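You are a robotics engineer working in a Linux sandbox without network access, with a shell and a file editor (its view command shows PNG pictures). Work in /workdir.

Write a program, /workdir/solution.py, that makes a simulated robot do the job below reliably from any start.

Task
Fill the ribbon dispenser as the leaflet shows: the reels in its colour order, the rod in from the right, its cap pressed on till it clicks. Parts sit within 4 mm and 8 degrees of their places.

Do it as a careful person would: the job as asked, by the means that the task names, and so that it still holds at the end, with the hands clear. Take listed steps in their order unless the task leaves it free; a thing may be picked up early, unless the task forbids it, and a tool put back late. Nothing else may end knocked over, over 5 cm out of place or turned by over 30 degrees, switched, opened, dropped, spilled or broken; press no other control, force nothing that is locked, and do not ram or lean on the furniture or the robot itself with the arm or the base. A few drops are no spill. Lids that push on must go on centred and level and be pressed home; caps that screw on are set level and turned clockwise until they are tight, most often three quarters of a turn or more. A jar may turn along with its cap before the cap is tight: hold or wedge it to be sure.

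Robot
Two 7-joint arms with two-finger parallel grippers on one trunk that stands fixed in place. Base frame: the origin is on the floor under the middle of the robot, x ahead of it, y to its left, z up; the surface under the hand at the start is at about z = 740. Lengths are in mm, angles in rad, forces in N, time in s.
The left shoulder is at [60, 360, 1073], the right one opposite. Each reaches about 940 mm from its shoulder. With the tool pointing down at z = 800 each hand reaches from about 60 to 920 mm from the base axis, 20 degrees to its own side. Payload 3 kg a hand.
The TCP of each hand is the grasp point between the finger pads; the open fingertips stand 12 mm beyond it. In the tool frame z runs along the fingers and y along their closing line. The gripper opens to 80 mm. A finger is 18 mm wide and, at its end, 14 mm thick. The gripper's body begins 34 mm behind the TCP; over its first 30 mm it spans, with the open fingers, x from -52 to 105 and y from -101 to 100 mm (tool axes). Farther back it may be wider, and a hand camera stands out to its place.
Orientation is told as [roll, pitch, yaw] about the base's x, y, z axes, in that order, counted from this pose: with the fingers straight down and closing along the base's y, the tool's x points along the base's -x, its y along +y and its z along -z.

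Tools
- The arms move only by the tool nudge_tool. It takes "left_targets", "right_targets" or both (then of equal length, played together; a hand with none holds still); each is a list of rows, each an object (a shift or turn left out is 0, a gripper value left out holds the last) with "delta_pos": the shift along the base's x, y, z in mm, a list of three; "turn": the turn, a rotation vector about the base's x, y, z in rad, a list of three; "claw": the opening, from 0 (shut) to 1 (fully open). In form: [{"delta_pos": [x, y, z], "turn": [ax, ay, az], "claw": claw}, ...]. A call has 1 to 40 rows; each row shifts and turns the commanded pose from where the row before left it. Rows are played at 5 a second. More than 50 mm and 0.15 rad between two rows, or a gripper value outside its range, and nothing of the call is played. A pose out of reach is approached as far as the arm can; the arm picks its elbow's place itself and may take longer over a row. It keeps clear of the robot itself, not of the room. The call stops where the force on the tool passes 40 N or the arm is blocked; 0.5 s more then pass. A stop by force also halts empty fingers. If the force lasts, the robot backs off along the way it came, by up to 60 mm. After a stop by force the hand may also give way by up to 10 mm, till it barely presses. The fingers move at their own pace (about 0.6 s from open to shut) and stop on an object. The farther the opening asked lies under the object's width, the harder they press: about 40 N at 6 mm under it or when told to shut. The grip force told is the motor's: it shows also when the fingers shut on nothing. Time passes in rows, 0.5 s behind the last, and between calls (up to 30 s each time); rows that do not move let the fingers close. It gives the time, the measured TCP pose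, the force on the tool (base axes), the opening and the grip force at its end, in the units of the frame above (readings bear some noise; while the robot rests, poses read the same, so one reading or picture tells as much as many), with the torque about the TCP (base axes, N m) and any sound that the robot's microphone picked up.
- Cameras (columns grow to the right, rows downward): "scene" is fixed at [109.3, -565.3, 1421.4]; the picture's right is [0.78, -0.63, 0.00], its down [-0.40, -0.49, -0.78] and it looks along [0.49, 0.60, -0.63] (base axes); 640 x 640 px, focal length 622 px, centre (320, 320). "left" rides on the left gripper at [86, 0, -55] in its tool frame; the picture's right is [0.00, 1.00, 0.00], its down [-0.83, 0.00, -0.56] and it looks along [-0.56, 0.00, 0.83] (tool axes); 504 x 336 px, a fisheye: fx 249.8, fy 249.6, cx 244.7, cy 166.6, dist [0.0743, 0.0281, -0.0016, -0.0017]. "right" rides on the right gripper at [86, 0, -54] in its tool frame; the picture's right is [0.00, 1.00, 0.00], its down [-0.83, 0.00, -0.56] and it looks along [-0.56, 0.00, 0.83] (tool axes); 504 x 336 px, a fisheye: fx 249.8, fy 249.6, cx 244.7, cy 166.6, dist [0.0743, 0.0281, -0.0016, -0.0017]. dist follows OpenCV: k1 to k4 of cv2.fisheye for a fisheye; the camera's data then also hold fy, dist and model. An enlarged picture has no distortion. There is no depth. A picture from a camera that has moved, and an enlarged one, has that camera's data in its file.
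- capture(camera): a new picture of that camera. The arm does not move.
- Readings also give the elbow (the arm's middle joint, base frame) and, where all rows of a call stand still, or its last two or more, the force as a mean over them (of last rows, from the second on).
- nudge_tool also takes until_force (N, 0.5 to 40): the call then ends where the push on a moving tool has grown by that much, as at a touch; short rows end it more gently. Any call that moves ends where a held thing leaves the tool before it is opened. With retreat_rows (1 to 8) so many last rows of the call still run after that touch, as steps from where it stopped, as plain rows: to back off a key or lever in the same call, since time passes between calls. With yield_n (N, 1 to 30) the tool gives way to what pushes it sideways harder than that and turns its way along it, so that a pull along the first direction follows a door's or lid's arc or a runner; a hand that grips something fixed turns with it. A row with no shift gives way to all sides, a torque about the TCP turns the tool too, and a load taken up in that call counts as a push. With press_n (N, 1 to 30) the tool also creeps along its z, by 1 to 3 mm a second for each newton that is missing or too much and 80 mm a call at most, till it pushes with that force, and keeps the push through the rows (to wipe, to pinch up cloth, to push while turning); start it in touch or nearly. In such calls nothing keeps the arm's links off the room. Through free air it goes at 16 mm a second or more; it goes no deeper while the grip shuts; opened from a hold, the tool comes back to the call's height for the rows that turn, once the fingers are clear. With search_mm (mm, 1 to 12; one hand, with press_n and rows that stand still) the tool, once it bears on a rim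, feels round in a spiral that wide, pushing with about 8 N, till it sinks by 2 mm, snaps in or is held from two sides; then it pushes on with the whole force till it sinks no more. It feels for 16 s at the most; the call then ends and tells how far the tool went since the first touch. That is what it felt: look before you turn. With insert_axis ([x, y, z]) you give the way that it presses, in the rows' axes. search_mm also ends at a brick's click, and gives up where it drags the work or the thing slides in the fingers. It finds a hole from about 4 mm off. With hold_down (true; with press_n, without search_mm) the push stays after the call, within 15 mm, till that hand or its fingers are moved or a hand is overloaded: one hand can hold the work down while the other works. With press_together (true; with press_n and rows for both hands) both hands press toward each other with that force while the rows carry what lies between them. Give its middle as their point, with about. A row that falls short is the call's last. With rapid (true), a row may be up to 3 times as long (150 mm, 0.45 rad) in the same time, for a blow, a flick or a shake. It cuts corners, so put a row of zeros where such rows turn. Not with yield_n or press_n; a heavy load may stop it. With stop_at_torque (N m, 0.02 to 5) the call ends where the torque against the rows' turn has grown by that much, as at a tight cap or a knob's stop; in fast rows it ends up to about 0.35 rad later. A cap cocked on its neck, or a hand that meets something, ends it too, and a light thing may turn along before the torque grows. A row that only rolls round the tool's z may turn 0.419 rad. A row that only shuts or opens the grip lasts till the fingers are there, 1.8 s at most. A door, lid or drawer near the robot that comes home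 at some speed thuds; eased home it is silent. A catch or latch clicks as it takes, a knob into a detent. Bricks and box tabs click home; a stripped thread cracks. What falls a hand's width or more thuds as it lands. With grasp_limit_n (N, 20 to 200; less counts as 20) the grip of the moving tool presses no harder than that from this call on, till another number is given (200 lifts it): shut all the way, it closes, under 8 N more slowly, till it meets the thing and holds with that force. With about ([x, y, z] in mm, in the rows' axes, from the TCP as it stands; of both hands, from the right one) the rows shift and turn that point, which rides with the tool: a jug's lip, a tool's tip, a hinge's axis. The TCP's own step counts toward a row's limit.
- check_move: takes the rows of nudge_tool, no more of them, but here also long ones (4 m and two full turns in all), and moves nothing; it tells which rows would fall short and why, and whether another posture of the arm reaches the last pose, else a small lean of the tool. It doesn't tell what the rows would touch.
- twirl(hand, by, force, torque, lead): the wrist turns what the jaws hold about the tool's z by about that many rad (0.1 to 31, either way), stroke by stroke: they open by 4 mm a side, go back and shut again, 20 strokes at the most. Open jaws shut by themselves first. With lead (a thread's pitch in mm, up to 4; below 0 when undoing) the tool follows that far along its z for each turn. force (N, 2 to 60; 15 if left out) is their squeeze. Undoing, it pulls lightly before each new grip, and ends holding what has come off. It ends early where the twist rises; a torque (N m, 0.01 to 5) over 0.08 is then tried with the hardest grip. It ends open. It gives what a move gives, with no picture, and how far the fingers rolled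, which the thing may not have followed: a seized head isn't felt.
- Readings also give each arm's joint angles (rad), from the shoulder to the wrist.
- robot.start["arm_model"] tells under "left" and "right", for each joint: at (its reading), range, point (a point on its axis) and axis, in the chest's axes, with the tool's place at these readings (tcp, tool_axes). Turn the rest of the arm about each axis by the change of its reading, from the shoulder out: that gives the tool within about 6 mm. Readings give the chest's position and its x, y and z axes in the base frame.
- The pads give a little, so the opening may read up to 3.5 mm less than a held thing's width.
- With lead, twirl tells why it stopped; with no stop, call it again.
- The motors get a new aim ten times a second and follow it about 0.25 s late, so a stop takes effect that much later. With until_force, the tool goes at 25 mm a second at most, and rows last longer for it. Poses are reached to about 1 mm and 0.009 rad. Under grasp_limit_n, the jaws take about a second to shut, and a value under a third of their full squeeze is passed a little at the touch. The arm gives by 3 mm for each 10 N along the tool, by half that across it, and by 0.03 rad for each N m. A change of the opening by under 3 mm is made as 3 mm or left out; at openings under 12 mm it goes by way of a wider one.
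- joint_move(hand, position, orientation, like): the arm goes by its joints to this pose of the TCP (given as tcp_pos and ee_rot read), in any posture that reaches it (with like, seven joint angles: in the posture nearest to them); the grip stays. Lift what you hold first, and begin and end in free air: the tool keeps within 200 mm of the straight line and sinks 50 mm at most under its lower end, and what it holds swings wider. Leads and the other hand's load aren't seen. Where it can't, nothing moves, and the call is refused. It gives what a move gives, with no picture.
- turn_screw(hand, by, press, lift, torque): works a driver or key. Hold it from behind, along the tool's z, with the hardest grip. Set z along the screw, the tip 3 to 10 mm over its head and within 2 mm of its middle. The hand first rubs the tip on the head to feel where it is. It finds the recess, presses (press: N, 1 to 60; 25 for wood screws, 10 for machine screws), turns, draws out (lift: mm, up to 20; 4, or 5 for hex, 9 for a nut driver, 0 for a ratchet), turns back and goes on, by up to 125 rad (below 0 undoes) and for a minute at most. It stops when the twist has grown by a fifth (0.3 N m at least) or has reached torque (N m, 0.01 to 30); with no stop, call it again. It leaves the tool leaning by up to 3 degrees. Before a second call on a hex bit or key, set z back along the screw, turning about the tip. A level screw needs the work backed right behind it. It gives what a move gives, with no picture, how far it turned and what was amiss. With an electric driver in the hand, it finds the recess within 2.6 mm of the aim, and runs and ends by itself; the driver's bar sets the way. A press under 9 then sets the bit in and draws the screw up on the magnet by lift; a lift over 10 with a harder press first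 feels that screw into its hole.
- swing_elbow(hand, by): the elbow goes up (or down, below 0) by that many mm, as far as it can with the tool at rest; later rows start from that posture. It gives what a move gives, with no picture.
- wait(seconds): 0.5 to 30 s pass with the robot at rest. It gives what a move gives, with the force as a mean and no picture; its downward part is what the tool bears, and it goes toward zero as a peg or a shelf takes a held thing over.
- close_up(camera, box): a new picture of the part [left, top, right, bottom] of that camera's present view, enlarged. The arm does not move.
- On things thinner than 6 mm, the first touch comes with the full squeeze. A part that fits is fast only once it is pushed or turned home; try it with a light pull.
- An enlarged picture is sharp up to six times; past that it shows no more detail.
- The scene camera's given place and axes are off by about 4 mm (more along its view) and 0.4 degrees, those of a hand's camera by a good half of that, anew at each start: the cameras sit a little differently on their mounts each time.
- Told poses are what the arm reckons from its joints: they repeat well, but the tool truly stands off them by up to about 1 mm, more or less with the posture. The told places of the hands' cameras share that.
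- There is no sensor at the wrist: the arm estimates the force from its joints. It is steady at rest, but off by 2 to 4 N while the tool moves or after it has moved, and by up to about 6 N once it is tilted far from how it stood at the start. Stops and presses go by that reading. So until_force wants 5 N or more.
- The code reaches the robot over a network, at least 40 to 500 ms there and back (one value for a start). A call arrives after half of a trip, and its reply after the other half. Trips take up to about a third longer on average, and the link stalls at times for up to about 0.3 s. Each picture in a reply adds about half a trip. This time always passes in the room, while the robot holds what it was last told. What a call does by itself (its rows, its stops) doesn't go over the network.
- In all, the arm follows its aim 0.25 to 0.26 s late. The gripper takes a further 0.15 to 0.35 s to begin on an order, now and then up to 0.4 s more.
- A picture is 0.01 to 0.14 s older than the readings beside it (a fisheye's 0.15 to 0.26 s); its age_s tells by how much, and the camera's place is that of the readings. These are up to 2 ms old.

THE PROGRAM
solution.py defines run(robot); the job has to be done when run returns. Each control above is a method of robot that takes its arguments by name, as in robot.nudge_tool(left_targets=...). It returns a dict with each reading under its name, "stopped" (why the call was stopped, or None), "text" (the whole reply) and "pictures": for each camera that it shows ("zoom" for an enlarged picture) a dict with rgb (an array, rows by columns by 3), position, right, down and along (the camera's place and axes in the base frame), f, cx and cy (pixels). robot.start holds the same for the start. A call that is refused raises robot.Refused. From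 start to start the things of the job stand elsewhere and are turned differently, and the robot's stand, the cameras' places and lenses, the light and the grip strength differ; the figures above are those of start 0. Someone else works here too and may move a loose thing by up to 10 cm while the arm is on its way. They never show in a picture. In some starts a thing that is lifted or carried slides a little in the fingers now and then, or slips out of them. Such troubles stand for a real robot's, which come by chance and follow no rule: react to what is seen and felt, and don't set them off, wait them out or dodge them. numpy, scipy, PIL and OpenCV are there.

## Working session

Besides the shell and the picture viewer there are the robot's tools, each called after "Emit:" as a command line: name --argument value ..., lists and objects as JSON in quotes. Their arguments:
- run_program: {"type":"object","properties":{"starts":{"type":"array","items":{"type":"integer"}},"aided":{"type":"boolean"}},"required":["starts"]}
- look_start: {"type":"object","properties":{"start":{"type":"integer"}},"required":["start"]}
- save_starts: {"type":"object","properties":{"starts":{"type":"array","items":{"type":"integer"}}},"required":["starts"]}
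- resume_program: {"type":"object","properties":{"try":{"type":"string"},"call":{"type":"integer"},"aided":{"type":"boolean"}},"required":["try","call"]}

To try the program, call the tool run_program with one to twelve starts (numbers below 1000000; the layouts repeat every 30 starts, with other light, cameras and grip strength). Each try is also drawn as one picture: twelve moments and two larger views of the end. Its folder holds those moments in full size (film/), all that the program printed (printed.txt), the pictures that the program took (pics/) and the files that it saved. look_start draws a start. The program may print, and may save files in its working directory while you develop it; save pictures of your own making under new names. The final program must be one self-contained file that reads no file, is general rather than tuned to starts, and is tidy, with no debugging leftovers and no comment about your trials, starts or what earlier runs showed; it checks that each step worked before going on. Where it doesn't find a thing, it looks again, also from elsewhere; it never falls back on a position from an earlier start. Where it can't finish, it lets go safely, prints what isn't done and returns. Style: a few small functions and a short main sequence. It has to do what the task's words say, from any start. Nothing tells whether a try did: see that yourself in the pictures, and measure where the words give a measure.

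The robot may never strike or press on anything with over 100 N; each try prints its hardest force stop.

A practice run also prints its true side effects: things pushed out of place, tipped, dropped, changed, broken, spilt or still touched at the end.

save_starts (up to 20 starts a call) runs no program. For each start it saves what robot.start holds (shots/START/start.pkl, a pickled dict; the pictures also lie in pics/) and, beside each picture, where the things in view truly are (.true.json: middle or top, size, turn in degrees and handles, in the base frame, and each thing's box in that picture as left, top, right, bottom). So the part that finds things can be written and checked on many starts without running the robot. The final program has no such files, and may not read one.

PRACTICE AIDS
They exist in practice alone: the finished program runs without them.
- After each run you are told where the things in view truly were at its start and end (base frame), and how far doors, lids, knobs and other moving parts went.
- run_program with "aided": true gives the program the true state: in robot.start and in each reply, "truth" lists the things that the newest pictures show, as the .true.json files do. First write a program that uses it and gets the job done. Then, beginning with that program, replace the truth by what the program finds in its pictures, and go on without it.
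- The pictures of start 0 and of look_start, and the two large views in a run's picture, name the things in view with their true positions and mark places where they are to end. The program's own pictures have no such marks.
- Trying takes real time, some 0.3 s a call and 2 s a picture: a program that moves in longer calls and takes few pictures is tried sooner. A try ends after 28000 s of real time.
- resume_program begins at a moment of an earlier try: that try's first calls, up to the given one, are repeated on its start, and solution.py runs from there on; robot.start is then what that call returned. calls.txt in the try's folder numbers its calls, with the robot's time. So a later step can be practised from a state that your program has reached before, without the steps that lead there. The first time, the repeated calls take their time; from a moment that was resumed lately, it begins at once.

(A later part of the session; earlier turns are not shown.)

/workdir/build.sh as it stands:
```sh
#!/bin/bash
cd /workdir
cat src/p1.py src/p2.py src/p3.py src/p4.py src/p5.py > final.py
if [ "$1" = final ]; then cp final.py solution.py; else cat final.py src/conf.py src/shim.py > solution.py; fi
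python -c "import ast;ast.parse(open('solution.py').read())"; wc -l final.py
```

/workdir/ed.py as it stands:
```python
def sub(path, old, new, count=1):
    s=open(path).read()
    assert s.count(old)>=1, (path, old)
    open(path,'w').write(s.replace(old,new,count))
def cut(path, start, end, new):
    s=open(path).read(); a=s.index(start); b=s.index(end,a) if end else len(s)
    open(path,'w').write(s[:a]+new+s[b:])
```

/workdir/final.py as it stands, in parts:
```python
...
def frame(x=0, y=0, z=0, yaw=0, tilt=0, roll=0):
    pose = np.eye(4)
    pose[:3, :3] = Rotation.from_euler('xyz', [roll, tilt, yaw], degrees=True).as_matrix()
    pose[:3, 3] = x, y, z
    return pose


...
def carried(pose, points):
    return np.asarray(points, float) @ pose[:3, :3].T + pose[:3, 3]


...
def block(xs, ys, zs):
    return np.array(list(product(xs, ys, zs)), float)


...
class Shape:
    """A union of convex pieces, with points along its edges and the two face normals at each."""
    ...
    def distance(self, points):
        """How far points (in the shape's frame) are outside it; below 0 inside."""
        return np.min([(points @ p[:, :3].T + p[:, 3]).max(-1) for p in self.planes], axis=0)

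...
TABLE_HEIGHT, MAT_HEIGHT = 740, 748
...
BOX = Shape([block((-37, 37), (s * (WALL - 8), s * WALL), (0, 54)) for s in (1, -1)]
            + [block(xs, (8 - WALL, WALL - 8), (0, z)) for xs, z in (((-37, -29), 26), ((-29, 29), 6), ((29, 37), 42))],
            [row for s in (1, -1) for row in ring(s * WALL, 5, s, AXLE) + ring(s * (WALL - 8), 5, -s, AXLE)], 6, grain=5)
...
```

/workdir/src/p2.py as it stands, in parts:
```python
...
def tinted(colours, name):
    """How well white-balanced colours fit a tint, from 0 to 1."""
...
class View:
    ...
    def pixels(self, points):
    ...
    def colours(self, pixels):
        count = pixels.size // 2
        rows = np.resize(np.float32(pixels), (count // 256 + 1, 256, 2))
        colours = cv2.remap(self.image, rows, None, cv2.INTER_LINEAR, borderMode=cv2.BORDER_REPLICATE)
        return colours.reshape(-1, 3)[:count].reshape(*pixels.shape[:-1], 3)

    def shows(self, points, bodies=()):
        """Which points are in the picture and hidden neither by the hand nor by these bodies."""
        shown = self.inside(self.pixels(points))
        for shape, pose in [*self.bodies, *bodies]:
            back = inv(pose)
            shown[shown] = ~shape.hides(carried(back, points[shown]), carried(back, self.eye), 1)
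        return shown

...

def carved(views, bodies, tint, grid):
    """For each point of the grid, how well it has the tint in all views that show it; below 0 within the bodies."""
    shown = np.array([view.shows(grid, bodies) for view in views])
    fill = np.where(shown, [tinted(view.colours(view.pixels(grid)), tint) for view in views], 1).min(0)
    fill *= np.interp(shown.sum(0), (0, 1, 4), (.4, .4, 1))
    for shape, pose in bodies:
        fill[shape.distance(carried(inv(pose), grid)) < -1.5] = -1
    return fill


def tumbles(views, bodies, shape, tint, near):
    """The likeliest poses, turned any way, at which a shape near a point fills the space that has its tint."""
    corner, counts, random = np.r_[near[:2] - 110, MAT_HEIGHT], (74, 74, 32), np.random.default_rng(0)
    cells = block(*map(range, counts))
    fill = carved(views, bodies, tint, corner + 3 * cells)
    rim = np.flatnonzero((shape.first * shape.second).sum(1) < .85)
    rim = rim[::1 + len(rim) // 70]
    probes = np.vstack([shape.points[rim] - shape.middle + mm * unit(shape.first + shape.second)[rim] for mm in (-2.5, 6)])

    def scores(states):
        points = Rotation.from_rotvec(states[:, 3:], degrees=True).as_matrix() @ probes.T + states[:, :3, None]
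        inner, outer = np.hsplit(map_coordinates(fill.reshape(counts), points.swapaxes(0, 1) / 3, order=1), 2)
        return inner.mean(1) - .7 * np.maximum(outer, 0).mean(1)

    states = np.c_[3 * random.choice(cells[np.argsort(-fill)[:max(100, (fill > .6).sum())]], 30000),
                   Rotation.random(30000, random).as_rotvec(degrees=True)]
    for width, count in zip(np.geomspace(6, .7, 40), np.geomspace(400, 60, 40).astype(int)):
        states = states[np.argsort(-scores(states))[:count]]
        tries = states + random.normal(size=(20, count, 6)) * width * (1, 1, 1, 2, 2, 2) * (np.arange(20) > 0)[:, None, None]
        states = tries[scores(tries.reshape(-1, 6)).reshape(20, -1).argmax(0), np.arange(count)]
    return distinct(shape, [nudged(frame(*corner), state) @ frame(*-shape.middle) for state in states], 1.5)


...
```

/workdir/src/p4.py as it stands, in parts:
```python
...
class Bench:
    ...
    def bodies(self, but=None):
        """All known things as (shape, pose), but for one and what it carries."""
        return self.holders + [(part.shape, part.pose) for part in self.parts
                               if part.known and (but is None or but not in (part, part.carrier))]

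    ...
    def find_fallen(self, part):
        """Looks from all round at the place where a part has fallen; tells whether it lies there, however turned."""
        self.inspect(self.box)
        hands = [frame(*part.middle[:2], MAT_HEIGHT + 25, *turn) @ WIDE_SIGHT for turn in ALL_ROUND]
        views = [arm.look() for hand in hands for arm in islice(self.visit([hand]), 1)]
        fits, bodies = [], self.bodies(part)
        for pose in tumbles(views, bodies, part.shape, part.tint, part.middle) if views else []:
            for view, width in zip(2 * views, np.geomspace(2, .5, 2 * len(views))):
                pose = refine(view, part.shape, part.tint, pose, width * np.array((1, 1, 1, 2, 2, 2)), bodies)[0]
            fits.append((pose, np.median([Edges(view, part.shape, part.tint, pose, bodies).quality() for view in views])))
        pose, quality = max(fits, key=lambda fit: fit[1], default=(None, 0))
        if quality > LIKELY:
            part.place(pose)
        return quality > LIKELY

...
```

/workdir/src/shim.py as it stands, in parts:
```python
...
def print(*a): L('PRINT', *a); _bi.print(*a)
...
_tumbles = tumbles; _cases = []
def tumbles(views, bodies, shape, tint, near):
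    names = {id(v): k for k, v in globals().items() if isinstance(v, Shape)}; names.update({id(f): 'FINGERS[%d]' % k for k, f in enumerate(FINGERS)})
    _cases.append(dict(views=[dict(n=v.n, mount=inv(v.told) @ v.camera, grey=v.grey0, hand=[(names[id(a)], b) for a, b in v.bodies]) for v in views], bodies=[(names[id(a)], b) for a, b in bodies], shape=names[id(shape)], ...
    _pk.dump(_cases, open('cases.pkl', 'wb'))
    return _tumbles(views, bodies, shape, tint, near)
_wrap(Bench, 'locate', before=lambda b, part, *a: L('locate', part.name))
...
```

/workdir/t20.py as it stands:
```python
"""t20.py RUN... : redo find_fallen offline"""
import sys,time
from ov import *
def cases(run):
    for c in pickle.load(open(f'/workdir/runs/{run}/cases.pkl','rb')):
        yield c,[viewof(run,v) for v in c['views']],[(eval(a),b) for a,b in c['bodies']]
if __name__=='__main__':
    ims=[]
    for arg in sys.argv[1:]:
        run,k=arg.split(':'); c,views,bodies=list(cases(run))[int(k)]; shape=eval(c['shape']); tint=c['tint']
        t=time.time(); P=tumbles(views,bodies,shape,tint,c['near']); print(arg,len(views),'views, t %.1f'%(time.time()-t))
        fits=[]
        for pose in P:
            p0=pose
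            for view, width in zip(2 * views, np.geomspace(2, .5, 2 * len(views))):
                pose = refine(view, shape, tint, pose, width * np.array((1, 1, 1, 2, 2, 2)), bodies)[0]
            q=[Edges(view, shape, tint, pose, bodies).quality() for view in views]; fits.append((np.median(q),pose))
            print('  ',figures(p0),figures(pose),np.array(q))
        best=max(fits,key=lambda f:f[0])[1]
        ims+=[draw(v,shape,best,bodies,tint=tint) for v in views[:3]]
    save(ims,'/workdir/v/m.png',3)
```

```bash
cd /workdir && for s in 29 22; do echo == $s; grep -B6 -A22 -m1 "MISHAP in" runs/019_start$s/log.txt | cut -c1-230; done
```

```text
== 29
[196 t311 cpu30] watch left ok pic 196 divider wood q 0.77 at [583.8 263.7 773.4  -0.2  -0.3   0. ] moved 0.8 err [-1.2  0.7  2.4] (y-90.0 t0)
[200 t316 cpu30]   aim [ 0.   0.4 -0. ] [0.1 0.3 0. ]
[201 t319 cpu30]   feel left 0.0 [-0.4  0.1 -0.1] F [ 0.2 -0.1 -0.6]
[202 t320 cpu31]   aim [-0.3  0.  -0.1] [ 0.  -0.2  0.2]
[203 t322 cpu31] took divider gap 3.5 [583.4 263.6 792.8  -0.2 -15.5   0.2]
[204 t325 cpu31] nudge_tool ['left_targets'] stopped in row 10 (left hand): the held thing left the tool; the commanded pose is now the measured one ('left', [621.2, 41.4, 817.1], [0.1, -1.2, 0.8], 0.0)
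[204 t325 cpu31] MISHAP in fit the divider slipped from the fingers
[204 t325 cpu31] PRINT Mishap: the divider slipped from the fingers
[204 t325 cpu31] locate divider
[205 t325 cpu31] watch left ok pic 205 dispenser white q 0.84 at [711.8  26.3 749.8  -0.   -0.1  -0. ] moved 1.5 err [0.8 0.3 1.8] (y-90.0 t0)
[210 t333 cpu31] untwist left [-0.522, 0.164, 0.913, 2.168, 0.37, 0.644, -1.216] [-0.143, -0.183, 0.005, 2.421, -0.002, 0.904, -0.136] None
[224 t353 cpu31] untwist left [0.546, 0.302, 0.019, 1.805, -0.098, 1.011, 1.314] [-0.087, -0.187, -0.052, 2.421, -0.009, 0.906, -0.131] None
[227 t358 cpu52] FALLEN False [-90.4  15.2  47.9  -0.3   0.1   0.3] err [ 11.4 -44.4  47.7] (y86.0 t90)
[228 t358 cpu53] search pic 228 divider wood q 0.37 0.34 0.33 0.31 at [509.1 -11.3 764.7  87.4  -2.1  -1.3] moved 5.6 err [-100.9  -97.3   14.7] (y86.0 t90)
[231 t386 cpu54] watch right FAIL pic 231 divider wood q 0.56 0.55 0.53 0.52 at [506.4 -10.7 760.   90.4  -0.9  -2.8] moved 5.2 err [-103.6  -96.7   10. ] (y86.0 t90)
[234 t390 cpu54] watch right FAIL pic 234 divider wood q 0.42 0.43 0.41 0.41 at [485.8  11.5 744.1  17.9 -11.6  91.1] moved 8.9 err [-124.2  -74.5   -5.9] (y86.0 t90)
[236 t395 cpu54] untwist right [1.065, 0.136, -0.463, 2.051, 0.077, 0.967, 1.349] [-0.009, -0.199, -0.028, 2.435, -0.003, 0.902, -0.033] None
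[239 t399 cpu55] watch left FAIL pic 239 divider wood q 0.24 0.59 0.56 0.56 at [500.8 210.1 766.4  89.1   2.    1.3] moved 3.7 err [-84.2 -94.9  -4.6] (y-90.0 t0)
[242 t403 cpu56] watch left FAIL pic 242 divider wood q 0.24 0.43 0.38 0.35 at [507.1 248.  761.3  90.2  -1.7  -1. ] moved 3.1 err [-77.9 -57.   -9.7] (y-90.0 t0)
[245 t407 cpu58] search pic 245 divider wood q 0.46 0.57 0.56 0.54 at [514.  201.8 765.3 -89.1   0.    2.6] moved 2.0 err [ -71.  -103.2   -5.7] (y-90.0 t0)
[248 t412 cpu58] watch left FAIL pic 248 divider wood q 0.15 0.52 0.44 0.44 at [508.1 230.7 754.1 -89.1   2.3   2.5] moved 12.6 err [-76.9 -74.3 -16.9] (y-90.0 t0)
[251 t416 cpu59] watch left FAIL pic 251 divider wood q 0.17 0.47 0.47 0.42 at [495.3 216.2 743.3 -90.1   0.1  88. ] moved 4.4 err [-89.7 -88.8 -27.7] (y-90.0 t0)
[252 t416 cpu59] watch left FAIL pic 252 divider wood q 0.21 0.50 0.47 0.45 at [507.6 237.1 762.9  90.3  -1.8  -0.2] moved 1.7 err [-77.4 -67.9  -8.1] (y-90.0 t0)
[255 t421 cpu60] watch left FAIL pic 255 divider wood q 0.18 0.51 0.43 0.41 at [507.6 186.2 755.6  89.4   0.9  -3.1] moved 11.9 err [ -77.4 -118.8  -15.4] (y-90.0 t0)
[258 t425 cpu61] watch left FAIL pic 258 divider wood q 0.19 0.52 0.48 0.48 at [495.9 232.7 747.   90.   -0.7  91.4] moved 6.0 err [-89.1 -72.3 -24. ] (y-90.0 t0)
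[261 t430 cpu63] search pic 261 divider wood q 0.44 0.41 0.39 0.35 at [514.4  -3.5 764.4 -88.9   0.3   2. ] moved 1.5 err [-95.6 -89.5  14.4] (y86.0 t90)
[264 t435 cpu63] watch left FAIL pic 264 divider wood q 0.57 0.58 0.56 0.56 at [506.7  -2.5 760.   89.6   0.4  -3.3] moved 3.8 err [-103.3  -88.5   10. ] (y86.0 t90)
[267 t438 cpu64] watch left FAIL pic 267 divider wood q 0.20 0.48 0.48 0.47 at [502.3 -25.4 741.7  89.7   0.5  93.8] moved 2.7 err [-107.7 -111.4   -8.3] (y86.0 t90)
[270 t442 cpu64] watch left ok pic 270 divider wood q 0.96 0.96 0.96 0.96 at [609.5  87.1 751.2  -0.3  -0.2  90. ] moved 1.5 err [-0.5  1.1  1.2] (y86.0 t90)
== 22
[140 t255 cpu31] watch left ok pic 140 divider wood q 0.91 at [583.7 220.3 772.9  -0.2  -0.1  -0. ] moved 0.4 err [-1.3 -0.7  1.9] (y-90.0 t0)
[144 t261 cpu31]   aim [ 0.1  0.4 -0.2] [ 0.1  0.1 -0.1]
[145 t264 cpu31]   feel left 0.0 [ 0.5 -0.  -0.2] F [0.2 1.6 2. ]
[149 t270 cpu31]   aim [-0.  -0.5 -0.1] [ 0.1  0.1 -0.1]
[150 t272 cpu31] took divider gap 3.7 [583.6 220.  792.3  -0.1 -15.    0. ]
[151 t275 cpu31] nudge_tool ['left_targets'] stopped in row 13 (left hand): the held thing left the tool; the commanded pose is now the measured one ('left', [624.3, 38.1, 857.2], [-0.7, 0.5, 1.7], 0.0)
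[151 t275 cpu31] MISHAP in fit the divider slipped from the fingers
[151 t275 cpu31] PRINT Mishap: the divider slipped from the fingers
[151 t275 cpu31] locate divider
[152 t275 cpu31] watch left ok pic 152 dispenser white q 0.79 at [709.6  23.4 748.4  -0.2  -0.1  -0. ] moved 0.3 err [-0.5 -0.6  0.4] (y-90.0 t0)
[157 t286 cpu31] untwist left [-0.869, 0.368, 1.288, 2.166, -0.007, 0.606, -0.951] [-0.152, -0.187, 0.007, 2.421, 0.003, 0.904, -0.152] None
[171 t309 cpu31] untwist left [0.55, 0.318, 0.017, 1.785, -0.103, 1.016, 1.323] [-0.105, -0.185, -0.04, 2.419, -0.007, 0.904, -0.136] None
[174 t315 cpu53] FALLEN False [-85.2  14.3  89.4   0.   -0.1  -0.1] err [-2.6  0.1 66.8] (y-90.0 t0)
[175 t315 cpu56] search pic 175 divider wood q 0.85 0.85 0.85 0.85 at [627.1  37.  772.1   0.5   0.1   0.2] moved 11.1 err [ 0.1 -1.   1.1] (y-90.0 t0)
[178 t345 cpu56] watch right ok pic 178 divider wood q 0.94 0.95 0.80 0.48 at [626.2  37.8 771.9   0.1  -0.2  -0.1] moved 2.5 err [-0.8 -0.2  0.9] (y-90.0 t0)
[180 t351 cpu56] untwist right [1.463, 0.407, -0.852, 1.957, 0.051, 0.564, 0.667] [0.005, -0.195, -0.033, 2.431, -0.012, 0.906, -0.021] None
[181 t351 cpu56] PLAN divider left hand [626.2  37.8 791.4   0.1 -15.2  -0. ] to [709.6  37.2 797.4  -0.2 -15.    0. ] final w 4
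[184 t358 cpu56] watch left ok pic 184 divider wood q 0.93 at [625.8  37.6 772.7  -0.2  -0.1  -0.1] moved 0.9 err [-1.2 -0.4  1.7] (y-90.0 t0)
[188 t364 cpu56]   aim [-0.2  0.9  0.2] [-0.3  0.2 -0.1]
[189 t367 cpu56]   feel left 0.0 [-0.4 -1.6  0.7] F [0.4 1.3 1.1]
[191 t370 cpu56]   aim [ 0.1 -0.4 -0.3] [-0.2 -0.1 -0.3]
[192 t372 cpu56] took divider gap 3.7 [625.8  37.2 791.9  -0.4 -15.2  -0.2]
[195 t377 cpu56] watch left ok pic 195 dispenser white q 0.84 at [709.4  23.7 748.4  -0.2  -0.1  -0. ] moved 0.3 err [-0.7 -0.3  0.4] (y-90.0 t0)
[196 t377 cpu56] hold pic 196 divider wood q 0.90 at [709.8  37.1 837.6  -0.4   0.2  -0.4] moved 0.3 err [-1.2 -0.9  0.6] (y-90.0 t0)
[196 t377 cpu56]   grip [ -0.    0.2  19.4   0.  -15.1  -0.1] gap 3.7
[198 t381 cpu56]   aim [-0.2  0.  -0.2] [-0.2 -0.1 -0. ]
[199 t386 cpu56]   feel left 0.0 [-0.2 -0.5  0.2] F [-1.   0.8  0.9]
[199 t386 cpu56] release [709.2  37.1 809.5   0.1 -15.2   0. ] F [-1.   0.8  0.9]
[202 t390 cpu56] locate dispenser
```

```bash
cd /workdir && for s in 14 19; do echo == $s; grep -B22 -A16 -m1 "MISHAP in" runs/019_start$s/log.txt | cut -c1-230; done
```

```text
== 14
[111 t193 cpu29]   aim [-0.3  0.2 -0.2] [-0.4 -0.   0.1]
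[112 t197 cpu29]   feel left 0.0 [ 0.1  0.6 -0. ] F [-1.   1.6  0.7]
[116 t202 cpu29]   aim [0.2 0.6 0.3] [ 0.1  0.1 -0. ]
[117 t204 cpu29] took divider gap 3.6 [384.5 228.7 791.3   0.2  15.1   0. ]
[120 t209 cpu29] watch left ok pic 120 dispenser white q 0.92 at [510.1  74.  748.2   0.   -0.   -0. ] moved 1.3 err [ 0.1 -1.   0.2] (y-90.0 t0)
[121 t209 cpu29] hold pic 121 divider wood q 0.96 at [509.9 115.3 838.   -0.3  -0.5  -0. ] moved 0.8 err [-0.1 -0.7  2. ] (y-90.0 t0)
[121 t209 cpu29]   grip [ 0.3  0.6 18.1 -0.  15.4  0.1] gap 3.6
[122 t211 cpu29]   aim [-0.2  0.2  0.4] [ 0.2 -0.  -0.1]
[123 t214 cpu29] nudge_tool ['left_targets'] stopped in row 12 (left hand): the force on the tool changed by as much as was asked; the commanded pose now l ('left', [510.4, 116.2, 832.0], [-1.5, 0.2, -2.0], 3.6)
[123 t214 cpu29]   feel left 23.3 [ 0.1  0.4 23.3] F [-1.5  0.2 -2. ]
[125 t216 cpu29] watch left ok pic 125 dispenser white q 0.91 at [510.6  74.3 748.3  -0.4   0.   -0. ] moved 1.1 err [-0.4 -0.7  0.3] (y-90.0 t0)
[126 t216 cpu29] hold pic 126 divider wood q 0.95 at [509.8 115.1 838.5  -0.3  -0.3   0. ] moved 1.3 err [-1.2 -0.9  3.5] (y-90.0 t0)
[126 t216 cpu29]   grip [ 1.   0.7 16.8  0.  15.7  0.1] gap 3.6
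[130 t222 cpu29]   aim [ 0.9 -0.4  0.8] [ 0.1  0.1 -0. ]
[131 t226 cpu30] nudge_tool ['left_targets'] stopped in row 19 (left hand): the force on the tool changed by as much as was asked; the commanded pose now l ('left', [512.4, 116.2, 814.7], [-0.9, 1.9, -1.4], 3.6)
[131 t226 cpu30]   feel left 6.1 [0.5 0.  6.1] F [-0.9  1.9 -1.4]
[133 t228 cpu30] watch left ok pic 133 dispenser white q 0.92 at [512.2  74.4 748.4  -0.9  -0.   -0. ] moved 2.2 err [ 0.2 -0.6  0.4] (y-91.0 t0)
[134 t228 cpu30] hold pic 134 divider wood q 0.93 at [512.1 115.7 835.9  -0.7   0.2   0. ] moved 2.4 err [ 0.1 -1.3  0.9] (y-91.0 t0)
[134 t228 cpu30]   grip [-0.4  0.9 18.9 -0.1 15.2  0.1] gap 3.6
[136 t231 cpu30]   aim [ 0.2 -0.  -0.2] [ 0.2  0.2 -0. ]
[137 t235 cpu30] nudge_tool ['left_targets'] stopped in row 13 (left hand): the force on the tool changed by as much as was asked; the commanded pose now l ('left', [513.1, 116.0, 831.9], [-0.6, 0.5, -1.5], 3.6)
[137 t235 cpu30]   feel left 23.1 [ 0.7 -0.5 23.1] F [-0.6  0.5 -1.5]
[137 t235 cpu30] MISHAP in fit the divider does not go in
[137 t235 cpu30] PRINT Mishap: the divider does not go in
[139 t237 cpu30] hold pic 139 divider wood q 0.94 at [499.7 200.  791.4  -0.7   0.2   0. ] moved 0.4 err [-0.3 -1.   1.4] (y-91.0 t0)
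[139 t237 cpu30]   grip [-0.4  0.5 18.7 -0.1 15.1  0.1] gap 3.6
[141 t243 cpu30] nudge_tool ['left_targets'] stopped in row 16 (left hand): the force on the tool changed by as much as was asked; the commanded pose now l ('left', [499.3, 200.5, 791.4], [-0.7, -0.1, 0.4], 3.6)
[141 t243 cpu30]   feel left 6.1 [-0.3  0.   6.1] F [-0.7 -0.1  0.4]
[141 t243 cpu30] release [499.3 200.5 791.4  -0.8  14.9   0.1] F [-0.7 -0.1  0.4]
[143 t246 cpu30] locate divider
[144 t246 cpu30] watch left ok pic 144 divider wood q 0.96 at [499.7 199.8 772.6  -0.7   0.1  -0. ] moved 1.0 err [-0.3 -1.2  1.6] (y-91.0 t0)
[145 t246 cpu30] PLAN divider left hand [499.7 199.8 792.1  -0.7   0.1  -0. ] to [512.8 115.6 797.4  -0.9  -0.    0. ] final w 4
[148 t250 cpu30] watch left ok pic 148 divider wood q 0.92 at [499.7 200.  773.1  -0.7  -0.1   0. ] moved 0.6 err [-0.3 -1.   2.1] (y-91.0 t0)
[152 t256 cpu30]   aim [0.  0.1 0. ] [0.  0.3 0. ]
[153 t259 cpu30]   feel left 0.0 [-0.7  0.1  0.1] F [ 0.8  0.3 -0.1]
[157 t264 cpu30]   aim [0.8 0.2 0.3] [ 0.1 -0.1  0. ]
[158 t266 cpu30] took divider gap 3.4 [500.5 200.2 793.   -0.6  -0.3   0. ]
[161 t272 cpu30] watch left ok pic 161 dispenser white q 0.92 at [512.5  74.5 748.5  -1.1  -0.    0. ] moved 0.6 err [ 0.4 -1.5  0.5] (y-91.0 t0)
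[162 t272 cpu30] hold pic 162 divider wood q 0.94 at [512.6 115.3 837.   -0.6  -0.    0. ] moved 0.9 err [-0.4 -0.7  1. ] (y-91.0 t0)
== 19
[273 t436 cpu33] PLAN yellow reel left hand [636.9 221.7 805.2 -30.1  -0.   -0. ] to [660.8  51.6 810.2  -0.   -0.    0. ] final w 20
[276 t440 cpu33] watch left ok pic 276 reel yellow q 0.78 at [636.7 222.  777.5 -30.2 -10.4  -0.1] moved 0.5 err [-1.3  0.   1.5] (y-30.0 t90)
[277 t442 cpu33]   aim [ 0.3 -0.  -0.3] [0.2 0.2 0.3]
[278 t445 cpu33]   feel left 0.0 [0.5 1.  0.1] F [0.  0.6 1. ]
[281 t448 cpu33]   aim [-0.4  0.2  0.2] [-0.3 -0.2  0.1]
[282 t450 cpu33] took yellow reel gap 19.6 [636.4 222.2 805.5 -30.5  -0.2  -0. ]
[285 t456 cpu33] watch left ok pic 285 dispenser white q 0.92 at [659.5  24.4 748.1   0.1  -0.   -0. ] moved 1.3 err [-0.5 -0.6  0.1] (y-90.0 t0)
[286 t456 cpu33] hold pic 286 reel yellow q 0.61 0.62 0.62 0.61 at [661.   52.  841.1   0.   27.5   0.3] moved 1.1 err [-1.  -0.   1.1] (y0.0 t90)
[286 t456 cpu33]   grip [-1.  -0.  28.8 -0.2 -0.2 -0.5] gap 19.6
[289 t459 cpu33]   aim [-0.2  0.  -0.1] [-0.2  0.1  0.3]
[290 t464 cpu33]   feel left 0.0 [-0.4 -0.9  0.4] F [-1.   1.1  0.5]
[290 t464 cpu33] release [658.1  50.9 825.2  -0.3  -0.1  -0.2] F [-1.   1.1  0.5]
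[293 t468 cpu33] locate dispenser
[294 t468 cpu33] watch left ok pic 294 dispenser white q 0.94 at [659.6  24.7 748.1   0.1  -0.   -0. ] moved 0.4 err [-0.4 -0.3  0.1] (y-90.0 t0)
[294 t468 cpu33] locate yellow reel
[295 t468 cpu33] watch left ok pic 295 reel yellow q 0.75 at [659.9  51.7 782.9   0.2   3.7   0.2] moved 1.0 err [-1.1 -0.3  0.9] (y0.0 t90)
[295 t468 cpu33] SEATED yellow reel [ 0.3 27.  34.9  0.1 -0.   0.2] apart 0.9
[296 t468 cpu34] PLAN green reel left hand [594.1 379.5 764.8  90.7 -12.1   0. ] to [623.2 314.4 777.1 -60.   62.    0. ] regrasp w 56
[299 t476 cpu34] watch left ok pic 299 reel green q 0.82 at [594.4 379.3 758.1  -0.6  -0.2  74.2] moved 0.8 err [-0.6  0.3  1.1] (y-103.0 t16)
[303 t480 cpu34]   aim [ 0.4 -0.   0.1] [-0.1  0.2 -0.2]
[304 t484 cpu34]   feel left 0.0 [0.5 0.3 0.7] F [-1.2  0.4  0.9]
[308 t488 cpu34]   aim [0.  0.8 0.4] [-0.1  0.2  0. ]
[310 t493 cpu34] MISHAP in take the fingers missed the green reel
[310 t493 cpu34] MISHAP in fit the fingers missed the green reel
[310 t493 cpu34] PRINT Mishap: the fingers missed the green reel
[310 t493 cpu34] locate green reel
[311 t493 cpu34] watch left FAIL pic 311 reel green q 0.05 0.16 0.14 0.12 at [624.6 381.4 773.9 -30.4   0.1 -20.9] moved 15.6 err [ 13.6 -58.6  23.9] (y-104.0 t0)
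[314 t498 cpu34] watch left FAIL pic 314 reel green q 0.04 at [594.8 380.7 758.8   0.1   3.1  78.6] moved 3.6 err [-16.2 -59.3   8.8] (y-104.0 t0)
[317 t502 cpu34] watch left FAIL pic 317 reel green q 0.07 at [593.3 378.9 760.5   0.1   1.4  71.7] moved 3.5 err [-17.7 -61.1  10.5] (y-104.0 t0)
[320 t507 cpu34] watch left FAIL pic 320 reel green q 0.00 at [594.3 384.3 758.8  -0.7   3.9  70.9] moved 5.2 err [-16.7 -55.7   8.8] (y-104.0 t0)
[323 t511 cpu34] watch left ok pic 323 dispenser white q 0.88 at [659.6  24.8 748.2   0.1  -0.1  -0. ] moved 0.1 err [-0.4 -0.2  0.2] (y-90.0 t0)
[338 t530 cpu52] FALLEN True [-49.4 414.7   2.3 142.    0.2 -88.9] err [-1.4 -0.6  0.5] (y-104.0 t0)
[339 t530 cpu52] PLAN green reel left hand [608.6 439.5 757.   -7.9 -28.   -0. ] to [623.2 314.4 777.1 -60.   62.    0. ] regrasp w 56
[342 t554 cpu52] watch left ok pic 342 reel green q 0.80 at [ 610.1  439.7  750.8 -101.9   -0.1   89.9] moved 0.8 err [-0.9 -0.3  0.8] (y-104.0 t0)
[346 t558 cpu52]   aim [-0.1 -0.2 -0.7] [ 0.1 -0.1  0.1]
[347 t562 cpu52]   feel left 0.0 [0.  0.1 0.9] F [ 0.   0.5 -0.3]
[349 t564 cpu52]   aim [-0.1  0.4 -0.2] [-0.2  0.3 -0.4]
[350 t566 cpu52] took green reel gap 55.2 [609.1 440.3 757.   -8.2 -27.7  -0.2]
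[352 t571 cpu52] hold pic 352 reel green q 0.65 at [ 619.   321.2  797.  -150.     0.    -2.3] moved 3.7 err [-2.   1.2  1. ] (y-150.0 t90)
```

```bash
cd /workdir && python t20.py 019_start22:0 019_start29:0 019_start11:0 019_start11:1
```

```text
019_start22:0 6 views, t 21.6
   [626.87  37.08 772.31  -0.19   4.58   1.47] [627.03  36.72 772.42  -0.04  -0.41   0.36] [0.66 0.53 0.41 0.44 0.58 0.84]
   [ 628.31   37.3   769.85    0.66    0.18 -177.2 ] [ 627.16   36.65  772.56    0.43    0.34 -179.82] [0.42 0.42 0.22 0.32 0.51 0.56]
   [ 626.03   37.31  767.85    0.93    7.71 -177.31] [ 626.85   37.95  767.74   -1.2    -0.45 -177.66] [0.33 0.32 0.36 0.71 0.32 0.49]
   [627.88  37.7  768.94   0.01   8.37  -0.1 ] [627.04  36.76 772.38  -0.07  -0.42   0.4 ] [0.68 0.54 0.44 0.45 0.59 0.84]
   [ 623.99   37.58  780.18   -3.07  -75.69 -178.14] [ 621.09   36.53  778.34  -10.27  -78.9  -168.28] [0.26 0.28 0.28 0.23 0.36 0.29]
   [625.8   37.92 769.55 178.03   6.72  -2.64] [627.03  36.72 772.43 179.96   0.41  -0.36] [0.66 0.53 0.41 0.44 0.58 0.84]
019_start29:0 6 views, t 21.1
   [512.53  27.54 770.27 -90.91  -0.08   8.01] [517.27  29.56 769.51 -89.35  -2.82   1.55] [0.24 0.3  0.   0.25 0.32 0.24]
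   [513.38  46.35 769.79 -90.48   0.17   9.64] [515.5   43.84 772.44 -89.28  -2.74   8.25] [0.34 0.17 0.   0.24 0.22 0.35]
   [513.05  22.38 769.97  88.56   0.55  -6.09] [519.49  19.37 769.73  91.47   5.54   4.17] [0.25 0.36 0.   0.24 0.49 0.27]
   [513.08  63.22 770.28  90.89   1.28  -6.95] [520.11  61.54 772.47  90.62   1.7    3.54] [0.25 0.4  0.   0.24 0.43 0.19]
   [513.9   51.99 770.51 -89.73  -0.59   6.7 ] [515.26  54.48 771.99 -90.31   0.89   8.67] [0.29 0.21 0.   0.23 0.25 0.32]
   [516.99  50.62 770.2   91.93  -0.59  10.14] [519.68  48.56 770.28  90.5    1.89   3.88] [0.24 0.41 0.   0.3  0.43 0.27]
019_start11:0 6 views, t 20.1
   [553.5  125.83 784.37 153.59 -31.16  46.4 ] [553.26 125.69 786.1  149.89 -32.5   47.41] [0.49 0.71 0.56 0.52 0.7  0.85]
   [551.09 126.23 783.7  -33.83  38.02 128.04] [553.01 125.5  786.37 -30.22  32.04 132.79] [0.29 0.46 0.48 0.39 0.44 0.6 ]
   [553.31 127.34 784.84 -47.05  45.2  129.23] [551.71 125.   785.02 -52.55  50.51 124.35] [0.11 0.37 0.23 0.24 0.23 0.24]
   [553.93 128.44 788.55 -20.7   25.4  -44.63] [553.26 125.71 786.09 -30.12  32.49 -47.43] [0.49 0.71 0.57 0.52 0.7  0.85]
   [550.39 122.86 778.32 -10.94  11.24 144.51] [553.13 124.43 779.91 -18.61  19.03 141.  ] [0.17 0.33 0.19 0.26 0.17 0.23]
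   [559.83 128.64 784.7  -89.55  60.64 -82.57] [560.17 129.11 782.4  -90.31  54.94 -90.79] [0.21 0.13 0.24 0.34 0.23 0.19]
019_start11:1 6 views, t 21.1
   [643.84 210.25 801.98  -3.52  64.37  90.64] [641.89 211.06 800.85  -8.58  70.39  82.5 ] [0.37 0.21 0.11 0.17 0.29 0.17]
   [ 642.42  213.4   804.92 -170.9   -65.1    82.99] [ 642.69  210.7   805.   -173.21  -64.95   83.39] [0.27 0.2  0.17 0.26 0.26 0.2 ]
   [645.49  38.32 805.41 174.8  -63.44  87.57] [ 643.62   36.04  806.11 -170.52  -60.11   82.03] [0.21 0.07 0.13 0.23 0.26 0.3 ]
   [648.31 173.37 790.55 -87.98   6.08  29.91] [647.59 174.5  789.7  -88.68   1.41  18.78] [0.23 0.15 0.07 0.09 0.25 0.19]
   [632.88  98.17 828.38 114.69 -21.49 -52.43] [635.4   97.71 834.38 106.32 -12.04 -51.55] [0.11 0.34 0.19 0.17 0.41 0.09]
   [667.39 198.41 794.32 -91.95   0.51 -27.45] [666.1  198.67 797.6  -90.72  -3.47 -26.31] [0.13 0.11 0.12 0.28 0.2  0.19]
```

View /workdir/v/m.png

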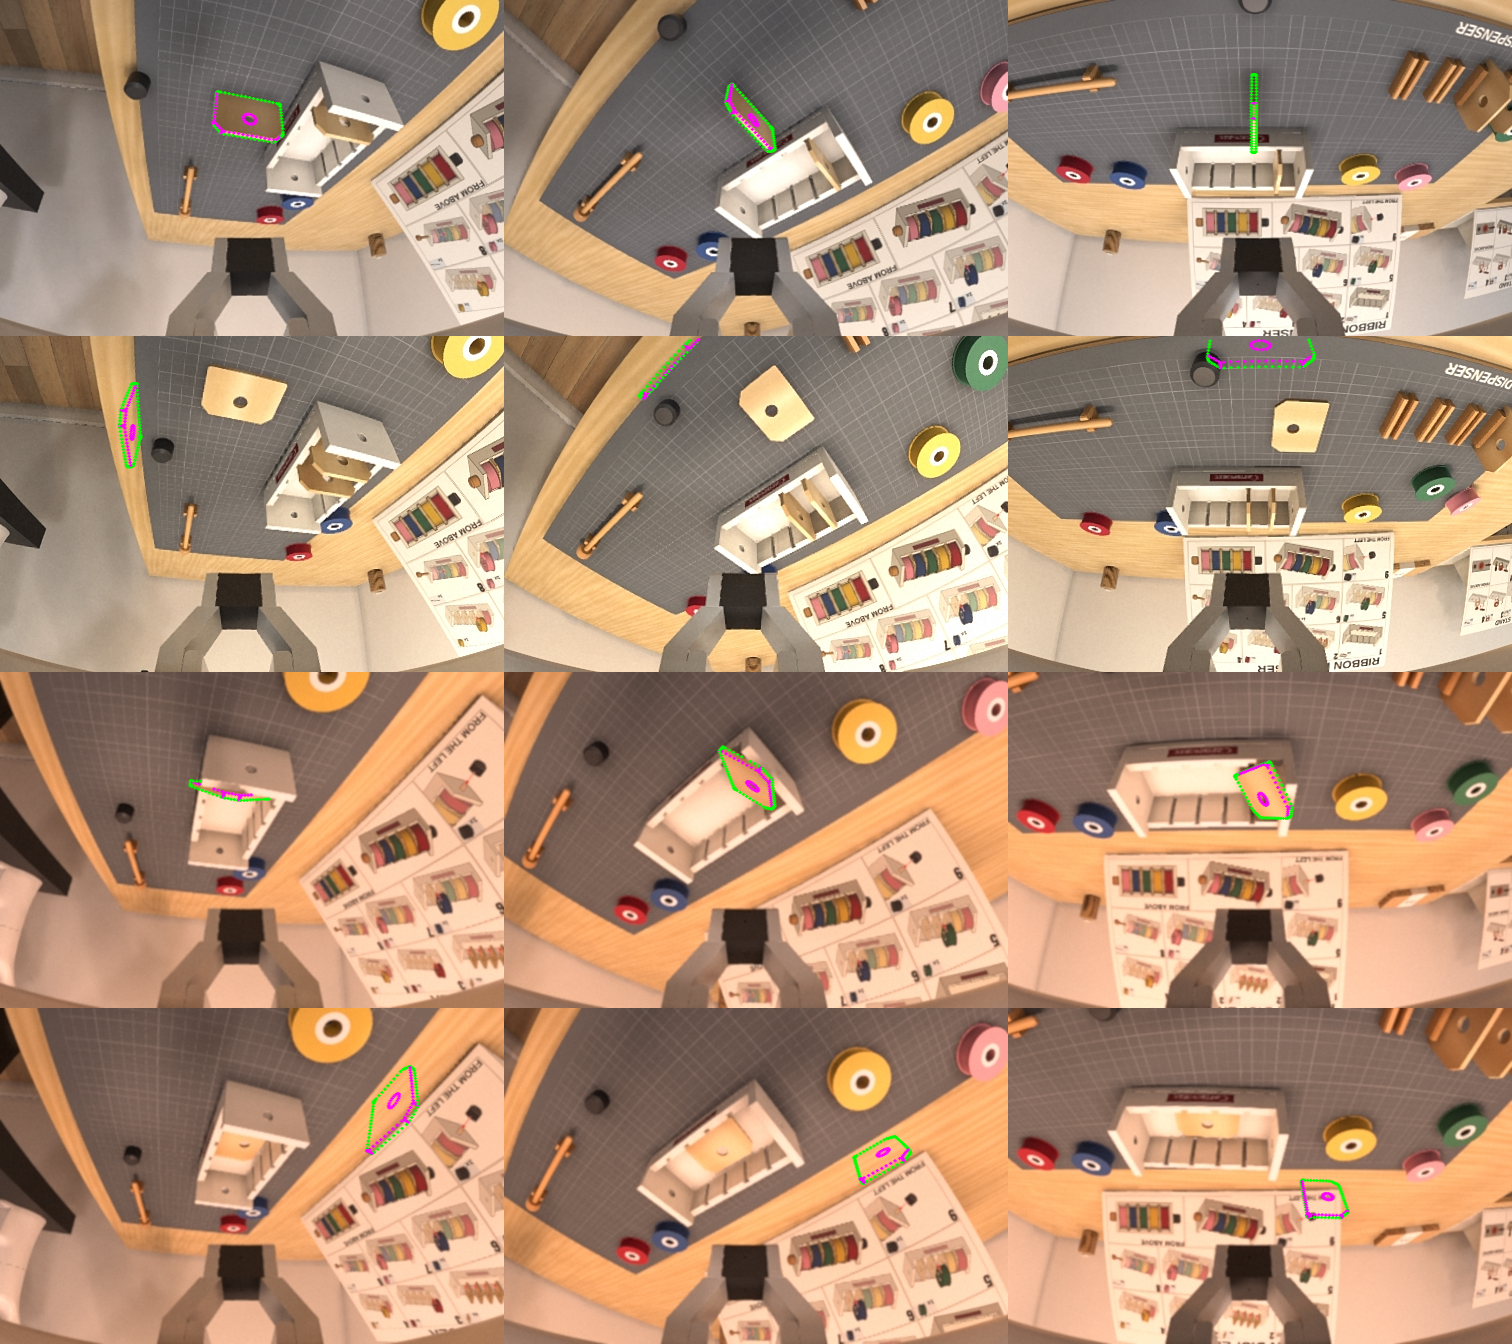

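```bash
cd /workdir && cat > e4.py <<'EOF'
from ed import *
cut('src/p2.py', "def carved(", "def tumbles(", '''def carved(views, bodies, mat, tint, grid):
    """For each point of the grid, how surely it has the tint in all views that show it; below 0 within the bodies."""
    fill, against_mat = np.ones(len(grid)), np.zeros(len(grid))
    for view in views:
        shown, rays = view.shows(grid, bodies), grid - view.eye
        fill[shown] = np.minimum(fill, tinted(view.colours(view.pixels(grid)), tint))[shown]
        against_mat += shown & (mat.distance(grid + rays * (MAT_HEIGHT - grid[:, 2:]) / rays[:, 2:]) < -8)
    fill *= np.interp(against_mat, (1, 4), (.3, 1))
    for shape, pose in bodies:
        fill[shape.distance(carried(inv(pose), grid)) < -1.5] = -1
    return fill


''')
sub('src/p2.py', "def tumbles(views, bodies, shape, tint, near):", "def tumbles(views, bodies, mat, shape, tint, near):")
sub('src/p2.py', "carved(views, bodies, tint, corner", "carved(views, bodies, mat, tint, corner")
sub('src/shim.py', "def tumbles(views, bodies, shape, tint, near):", "def tumbles(views, bodies, mat, shape, tint, near):")
sub('src/shim.py', "_tumbles(views, bodies, shape, tint, near)", "_tumbles(views, bodies, mat, shape, tint, near)")
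sub('src/shim.py', "tint=tint, near=near,", "tint=tint, near=near, mat=mat.corners,")
sub('src/p4.py', "tumbles(views, bodies, part.shape,", "tumbles(views, bodies, self.mat, part.shape,")
sub('t20.py', "P=tumbles(views,bodies,shape,", "P=tumbles(views,bodies,matof(c,bodies),shape,")
sub('t20.py', "if __name__", """def matof(c,bodies):
    if 'mat' in c: return Shape([c['mat']],spacing=2000)
    bx,by=[b for a,b in bodies if a is BOX][0][:2,3]
    return Shape([block((bx-190,bx+110),(by-350,by+350),(0,2000))],spacing=2000)
if __name__""")
EOF
cat ed.py; python e4.py; ./build.sh; python t20.py 019_start29:0 019_start11:1 019_start22:0 019_start11:0
```

```text
def sub(path, old, new, count=1):
    s=open(path).read()
    assert s.count(old)>=1, (path, old)
    open(path,'w').write(s.replace(old,new,count))
def cut(path, start, end, new):
    s=open(path).read(); a=s.index(start); b=s.index(end,a) if end else len(s)
    open(path,'w').write(s[:a]+new+s[b:])
1197 final.py
019_start29:0 6 views, t 20.3
   [705.56  63.74 775.93 -79.31  22.55 120.97] [702.85  64.75 776.89 -79.46  21.61 126.41] [0.   0.3  0.26 0.2  0.29 0.38]
   [700.74  63.35 803.53  12.48  26.38  93.56] [702.67  63.74 803.35   7.55  37.12  91.87] [0.16 0.27 0.25 0.28 0.24 0.21]
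   [ 704.29   70.33  786.36 -105.14  -42.53  -66.91] [ 700.58   64.41  785.47 -100.17  -36.86  -57.86] [0.22 0.24 0.25 0.24 0.31 0.37]
   [703.21  67.34 783.67   7.09  72.47  17.7 ] [705.29  67.29 783.14   8.15  70.32  17.27] [0.29 0.31 0.23 0.38 0.32 0.25]
   [705.61  60.04 788.06  91.36   3.31 -91.05] [709.16  59.88 789.64  93.26  -3.05 -94.44] [0.07 0.13 0.44 0.18 0.31 0.27]
   [701.79  54.69 793.56 -74.96  17.    79.64] [700.29  54.06 787.16 -68.67   8.48  78.04] [0.19 0.13 0.42 0.18 0.24 0.29]
019_start11:1 6 views, t 19.6
   [565.15  82.41 756.15  87.82   1.17  94.63] [563.01  80.11 757.34  83.98  -0.22  89.43] [0.55 0.31 0.   0.82 0.72 0.64]
   [562.97  79.15 776.81  46.24   2.83  -2.3 ] [560.96  74.26 780.56  46.09   1.35   2.95] [0.11 0.08 0.08 0.14 0.18 0.16]
   [555.24  87.59 745.98  46.27  44.91 -52.78] [552.14  85.92 747.75  50.77  40.03 -45.6 ] [0.19 0.24 0.   0.35 0.28 0.17]
   [562.59  82.6  775.37  64.86   3.47  24.45] [561.2   79.26 769.93  65.35   4.24  26.01] [0.13 0.1  0.16 0.17 0.27 0.19]
   [552.36  78.84 741.68 142.75 -60.23 -60.63] [552.52  80.29 740.63 136.23 -56.2  -56.77] [0.   0.22 0.   0.4  0.33 0.34]
   [532.63  85.48 774.64 -96.07  -1.51  38.75] [532.58  83.46 775.53 -92.31   1.91  35.6 ] [0.14 0.22 0.   0.13 0.16 0.14]
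019_start22:0 6 views, t 21.3
   [626.32  36.97 771.68  -0.14   2.93   1.94] [627.04  36.76 772.38  -0.07  -0.42   0.4 ] [0.68 0.54 0.44 0.44 0.59 0.85]
   [626.16  37.77 774.19 179.92   5.41   1.09] [627.03  36.71 772.43 179.96   0.41  -0.36] [0.66 0.53 0.41 0.43 0.58 0.84]
   [ 628.3    37.01  770.77    0.1     0.39 -177.84] [ 627.18   36.73  772.49    0.24    0.02 -179.84] [0.45 0.46 0.26 0.31 0.52 0.56]
   [ 626.58   38.06  763.97 -179.23   -4.27 -178.81] [627.02  38.4  767.25 178.81   0.11 177.78] [0.22 0.24 0.32 0.66 0.31 0.5 ]
   [628.88  37.12 768.7    0.71  12.4    0.2 ] [627.01  36.66 772.48  -0.02  -0.39   0.36] [0.65 0.49 0.37 0.41 0.57 0.84]
   [ 628.86   38.1   772.39 -178.59   11.38 -176.72] [ 627.26   36.9   772.29 -179.4    -0.75  179.88] [0.46 0.53 0.27 0.35 0.52 0.56]
019_start11:0 6 views, t 20.4
   [553.6  126.33 784.52 153.98 -30.3   47.44] [553.26 125.7  786.09 149.88 -32.49  47.42] [0.49 0.71 0.56 0.52 0.7  0.85]
   [ 550.36  124.41  783.01  155.35  -28.76 -134.26] [ 553.02  125.48  786.37  149.8   -32.07 -132.8 ] [0.28 0.45 0.47 0.39 0.44 0.6 ]
   [ 551.03  125.06  784.02  150.41  -34.82 -133.86] [ 553.01  125.49  786.37  149.79  -32.05 -132.77] [0.28 0.45 0.47 0.39 0.44 0.6 ]
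   [ 551.77  125.73  783.71  140.8   -39.24 -129.89] [ 553.02  125.51  786.34  149.8   -32.05 -132.79] [0.3  0.46 0.48 0.39 0.46 0.6 ]
   [ 552.58  126.59  784.67  134.62  -45.2  -130.22] [ 553.97  126.22  788.62  128.62  -45.05 -120.18] [0.11 0.23 0.27 0.24 0.24 0.21]
   [ 550.25  122.95  778.41  169.35  -12.24 -145.52] [ 550.44  123.97  785.51  179.69  -13.54 -137.28] [0.17 0.3  0.3  0.19 0.22 0.25]
```

```bash
cd /workdir && cat > t22.py <<'EOF'
from t20 import *
c,views,bodies=list(cases('019_start29'))[0]
P=frame(609.5,87.1,751.5,roll=90)
pts=carried(P,block((-25,-15,15,25),(0,),(-18,-10,15)))
for v in views:
    col=v.colours(v.pixels(pts)); raw=col*c['views'][0]['grey']
    print(tinted(col,'wood').round(1), raw[0].round(), cv2.cvtColor(np.float32(col[None,[0,5,11]]),cv2.COLOR_RGB2HSV)[0].round(2).tolist())
print(c['views'][0]['grey'])
EOF
python t22.py
```

```text
[1.  1.  1.  1.  1.  1.  1.  1.  0.8 0.9 0.7 0.1] [241. 192. 129.] [[36.38999938964844, 0.4000000059604645, 2.4700000286102295], [40.31999969482422, 0.3499999940395355, 2.609999895095825], [47.310001373291016, 0.30000001192092896, 2.609999895095825]]
[1. 1. 1. 1. 1. 1. 0. 0. 0. 0. 0. 0.] [249. 200. 139.] [[36.22999954223633, 0.3700000047683716, 2.559999942779541], [38.880001068115234, 0.3400000035762787, 2.609999895095825], [64.5199966430664, 0.2199999988079071, 2.6600000858306885]]
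[0.1 0.2 0.3 0.3 0.2 0.2 0.5 0.4 0.4 0.2 0.3 0.1] [254. 224. 154.] [[47.130001068115234, 0.3199999928474426, 2.609999895095825], [46.709999084472656, 0.3100000023841858, 2.609999895095825], [47.31999969482422, 0.3100000023841858, 2.5999999046325684]]
[1. 1. 1. 1. 1. 1. 1. 1. 1. 1. 1. 1.] [237. 190. 131.] [[36.150001525878906, 0.3799999952316284, 2.430000066757202], [36.189998626708984, 0.3700000047683716, 2.4600000381469727], [36.060001373291016, 0.3799999952316284, 2.1500000953674316]]
[1.  1.  1.  0.9 1.  1.  0.6 0.6 0.6 0.3 0.3 0.1] [247. 210. 149.] [[41.470001220703125, 0.3199999928474426, 2.5399999618530273], [39.5, 0.3199999928474426, 2.5399999618530273], [47.43000030517578, 0.27000001072883606, 2.609999895095825]]
[0. 0. 0. 0. 0. 0. 0. 0. 0. 0. 0. 0.] [198. 190. 144.] [[65.06999969482422, 0.20000000298023224, 2.069999933242798], [66.44000244140625, 0.18000000715255737, 2.0799999237060547], [66.5199966430664, 0.1599999964237213, 2.069999933242798]]
[97.52 91.96 86.49]
```

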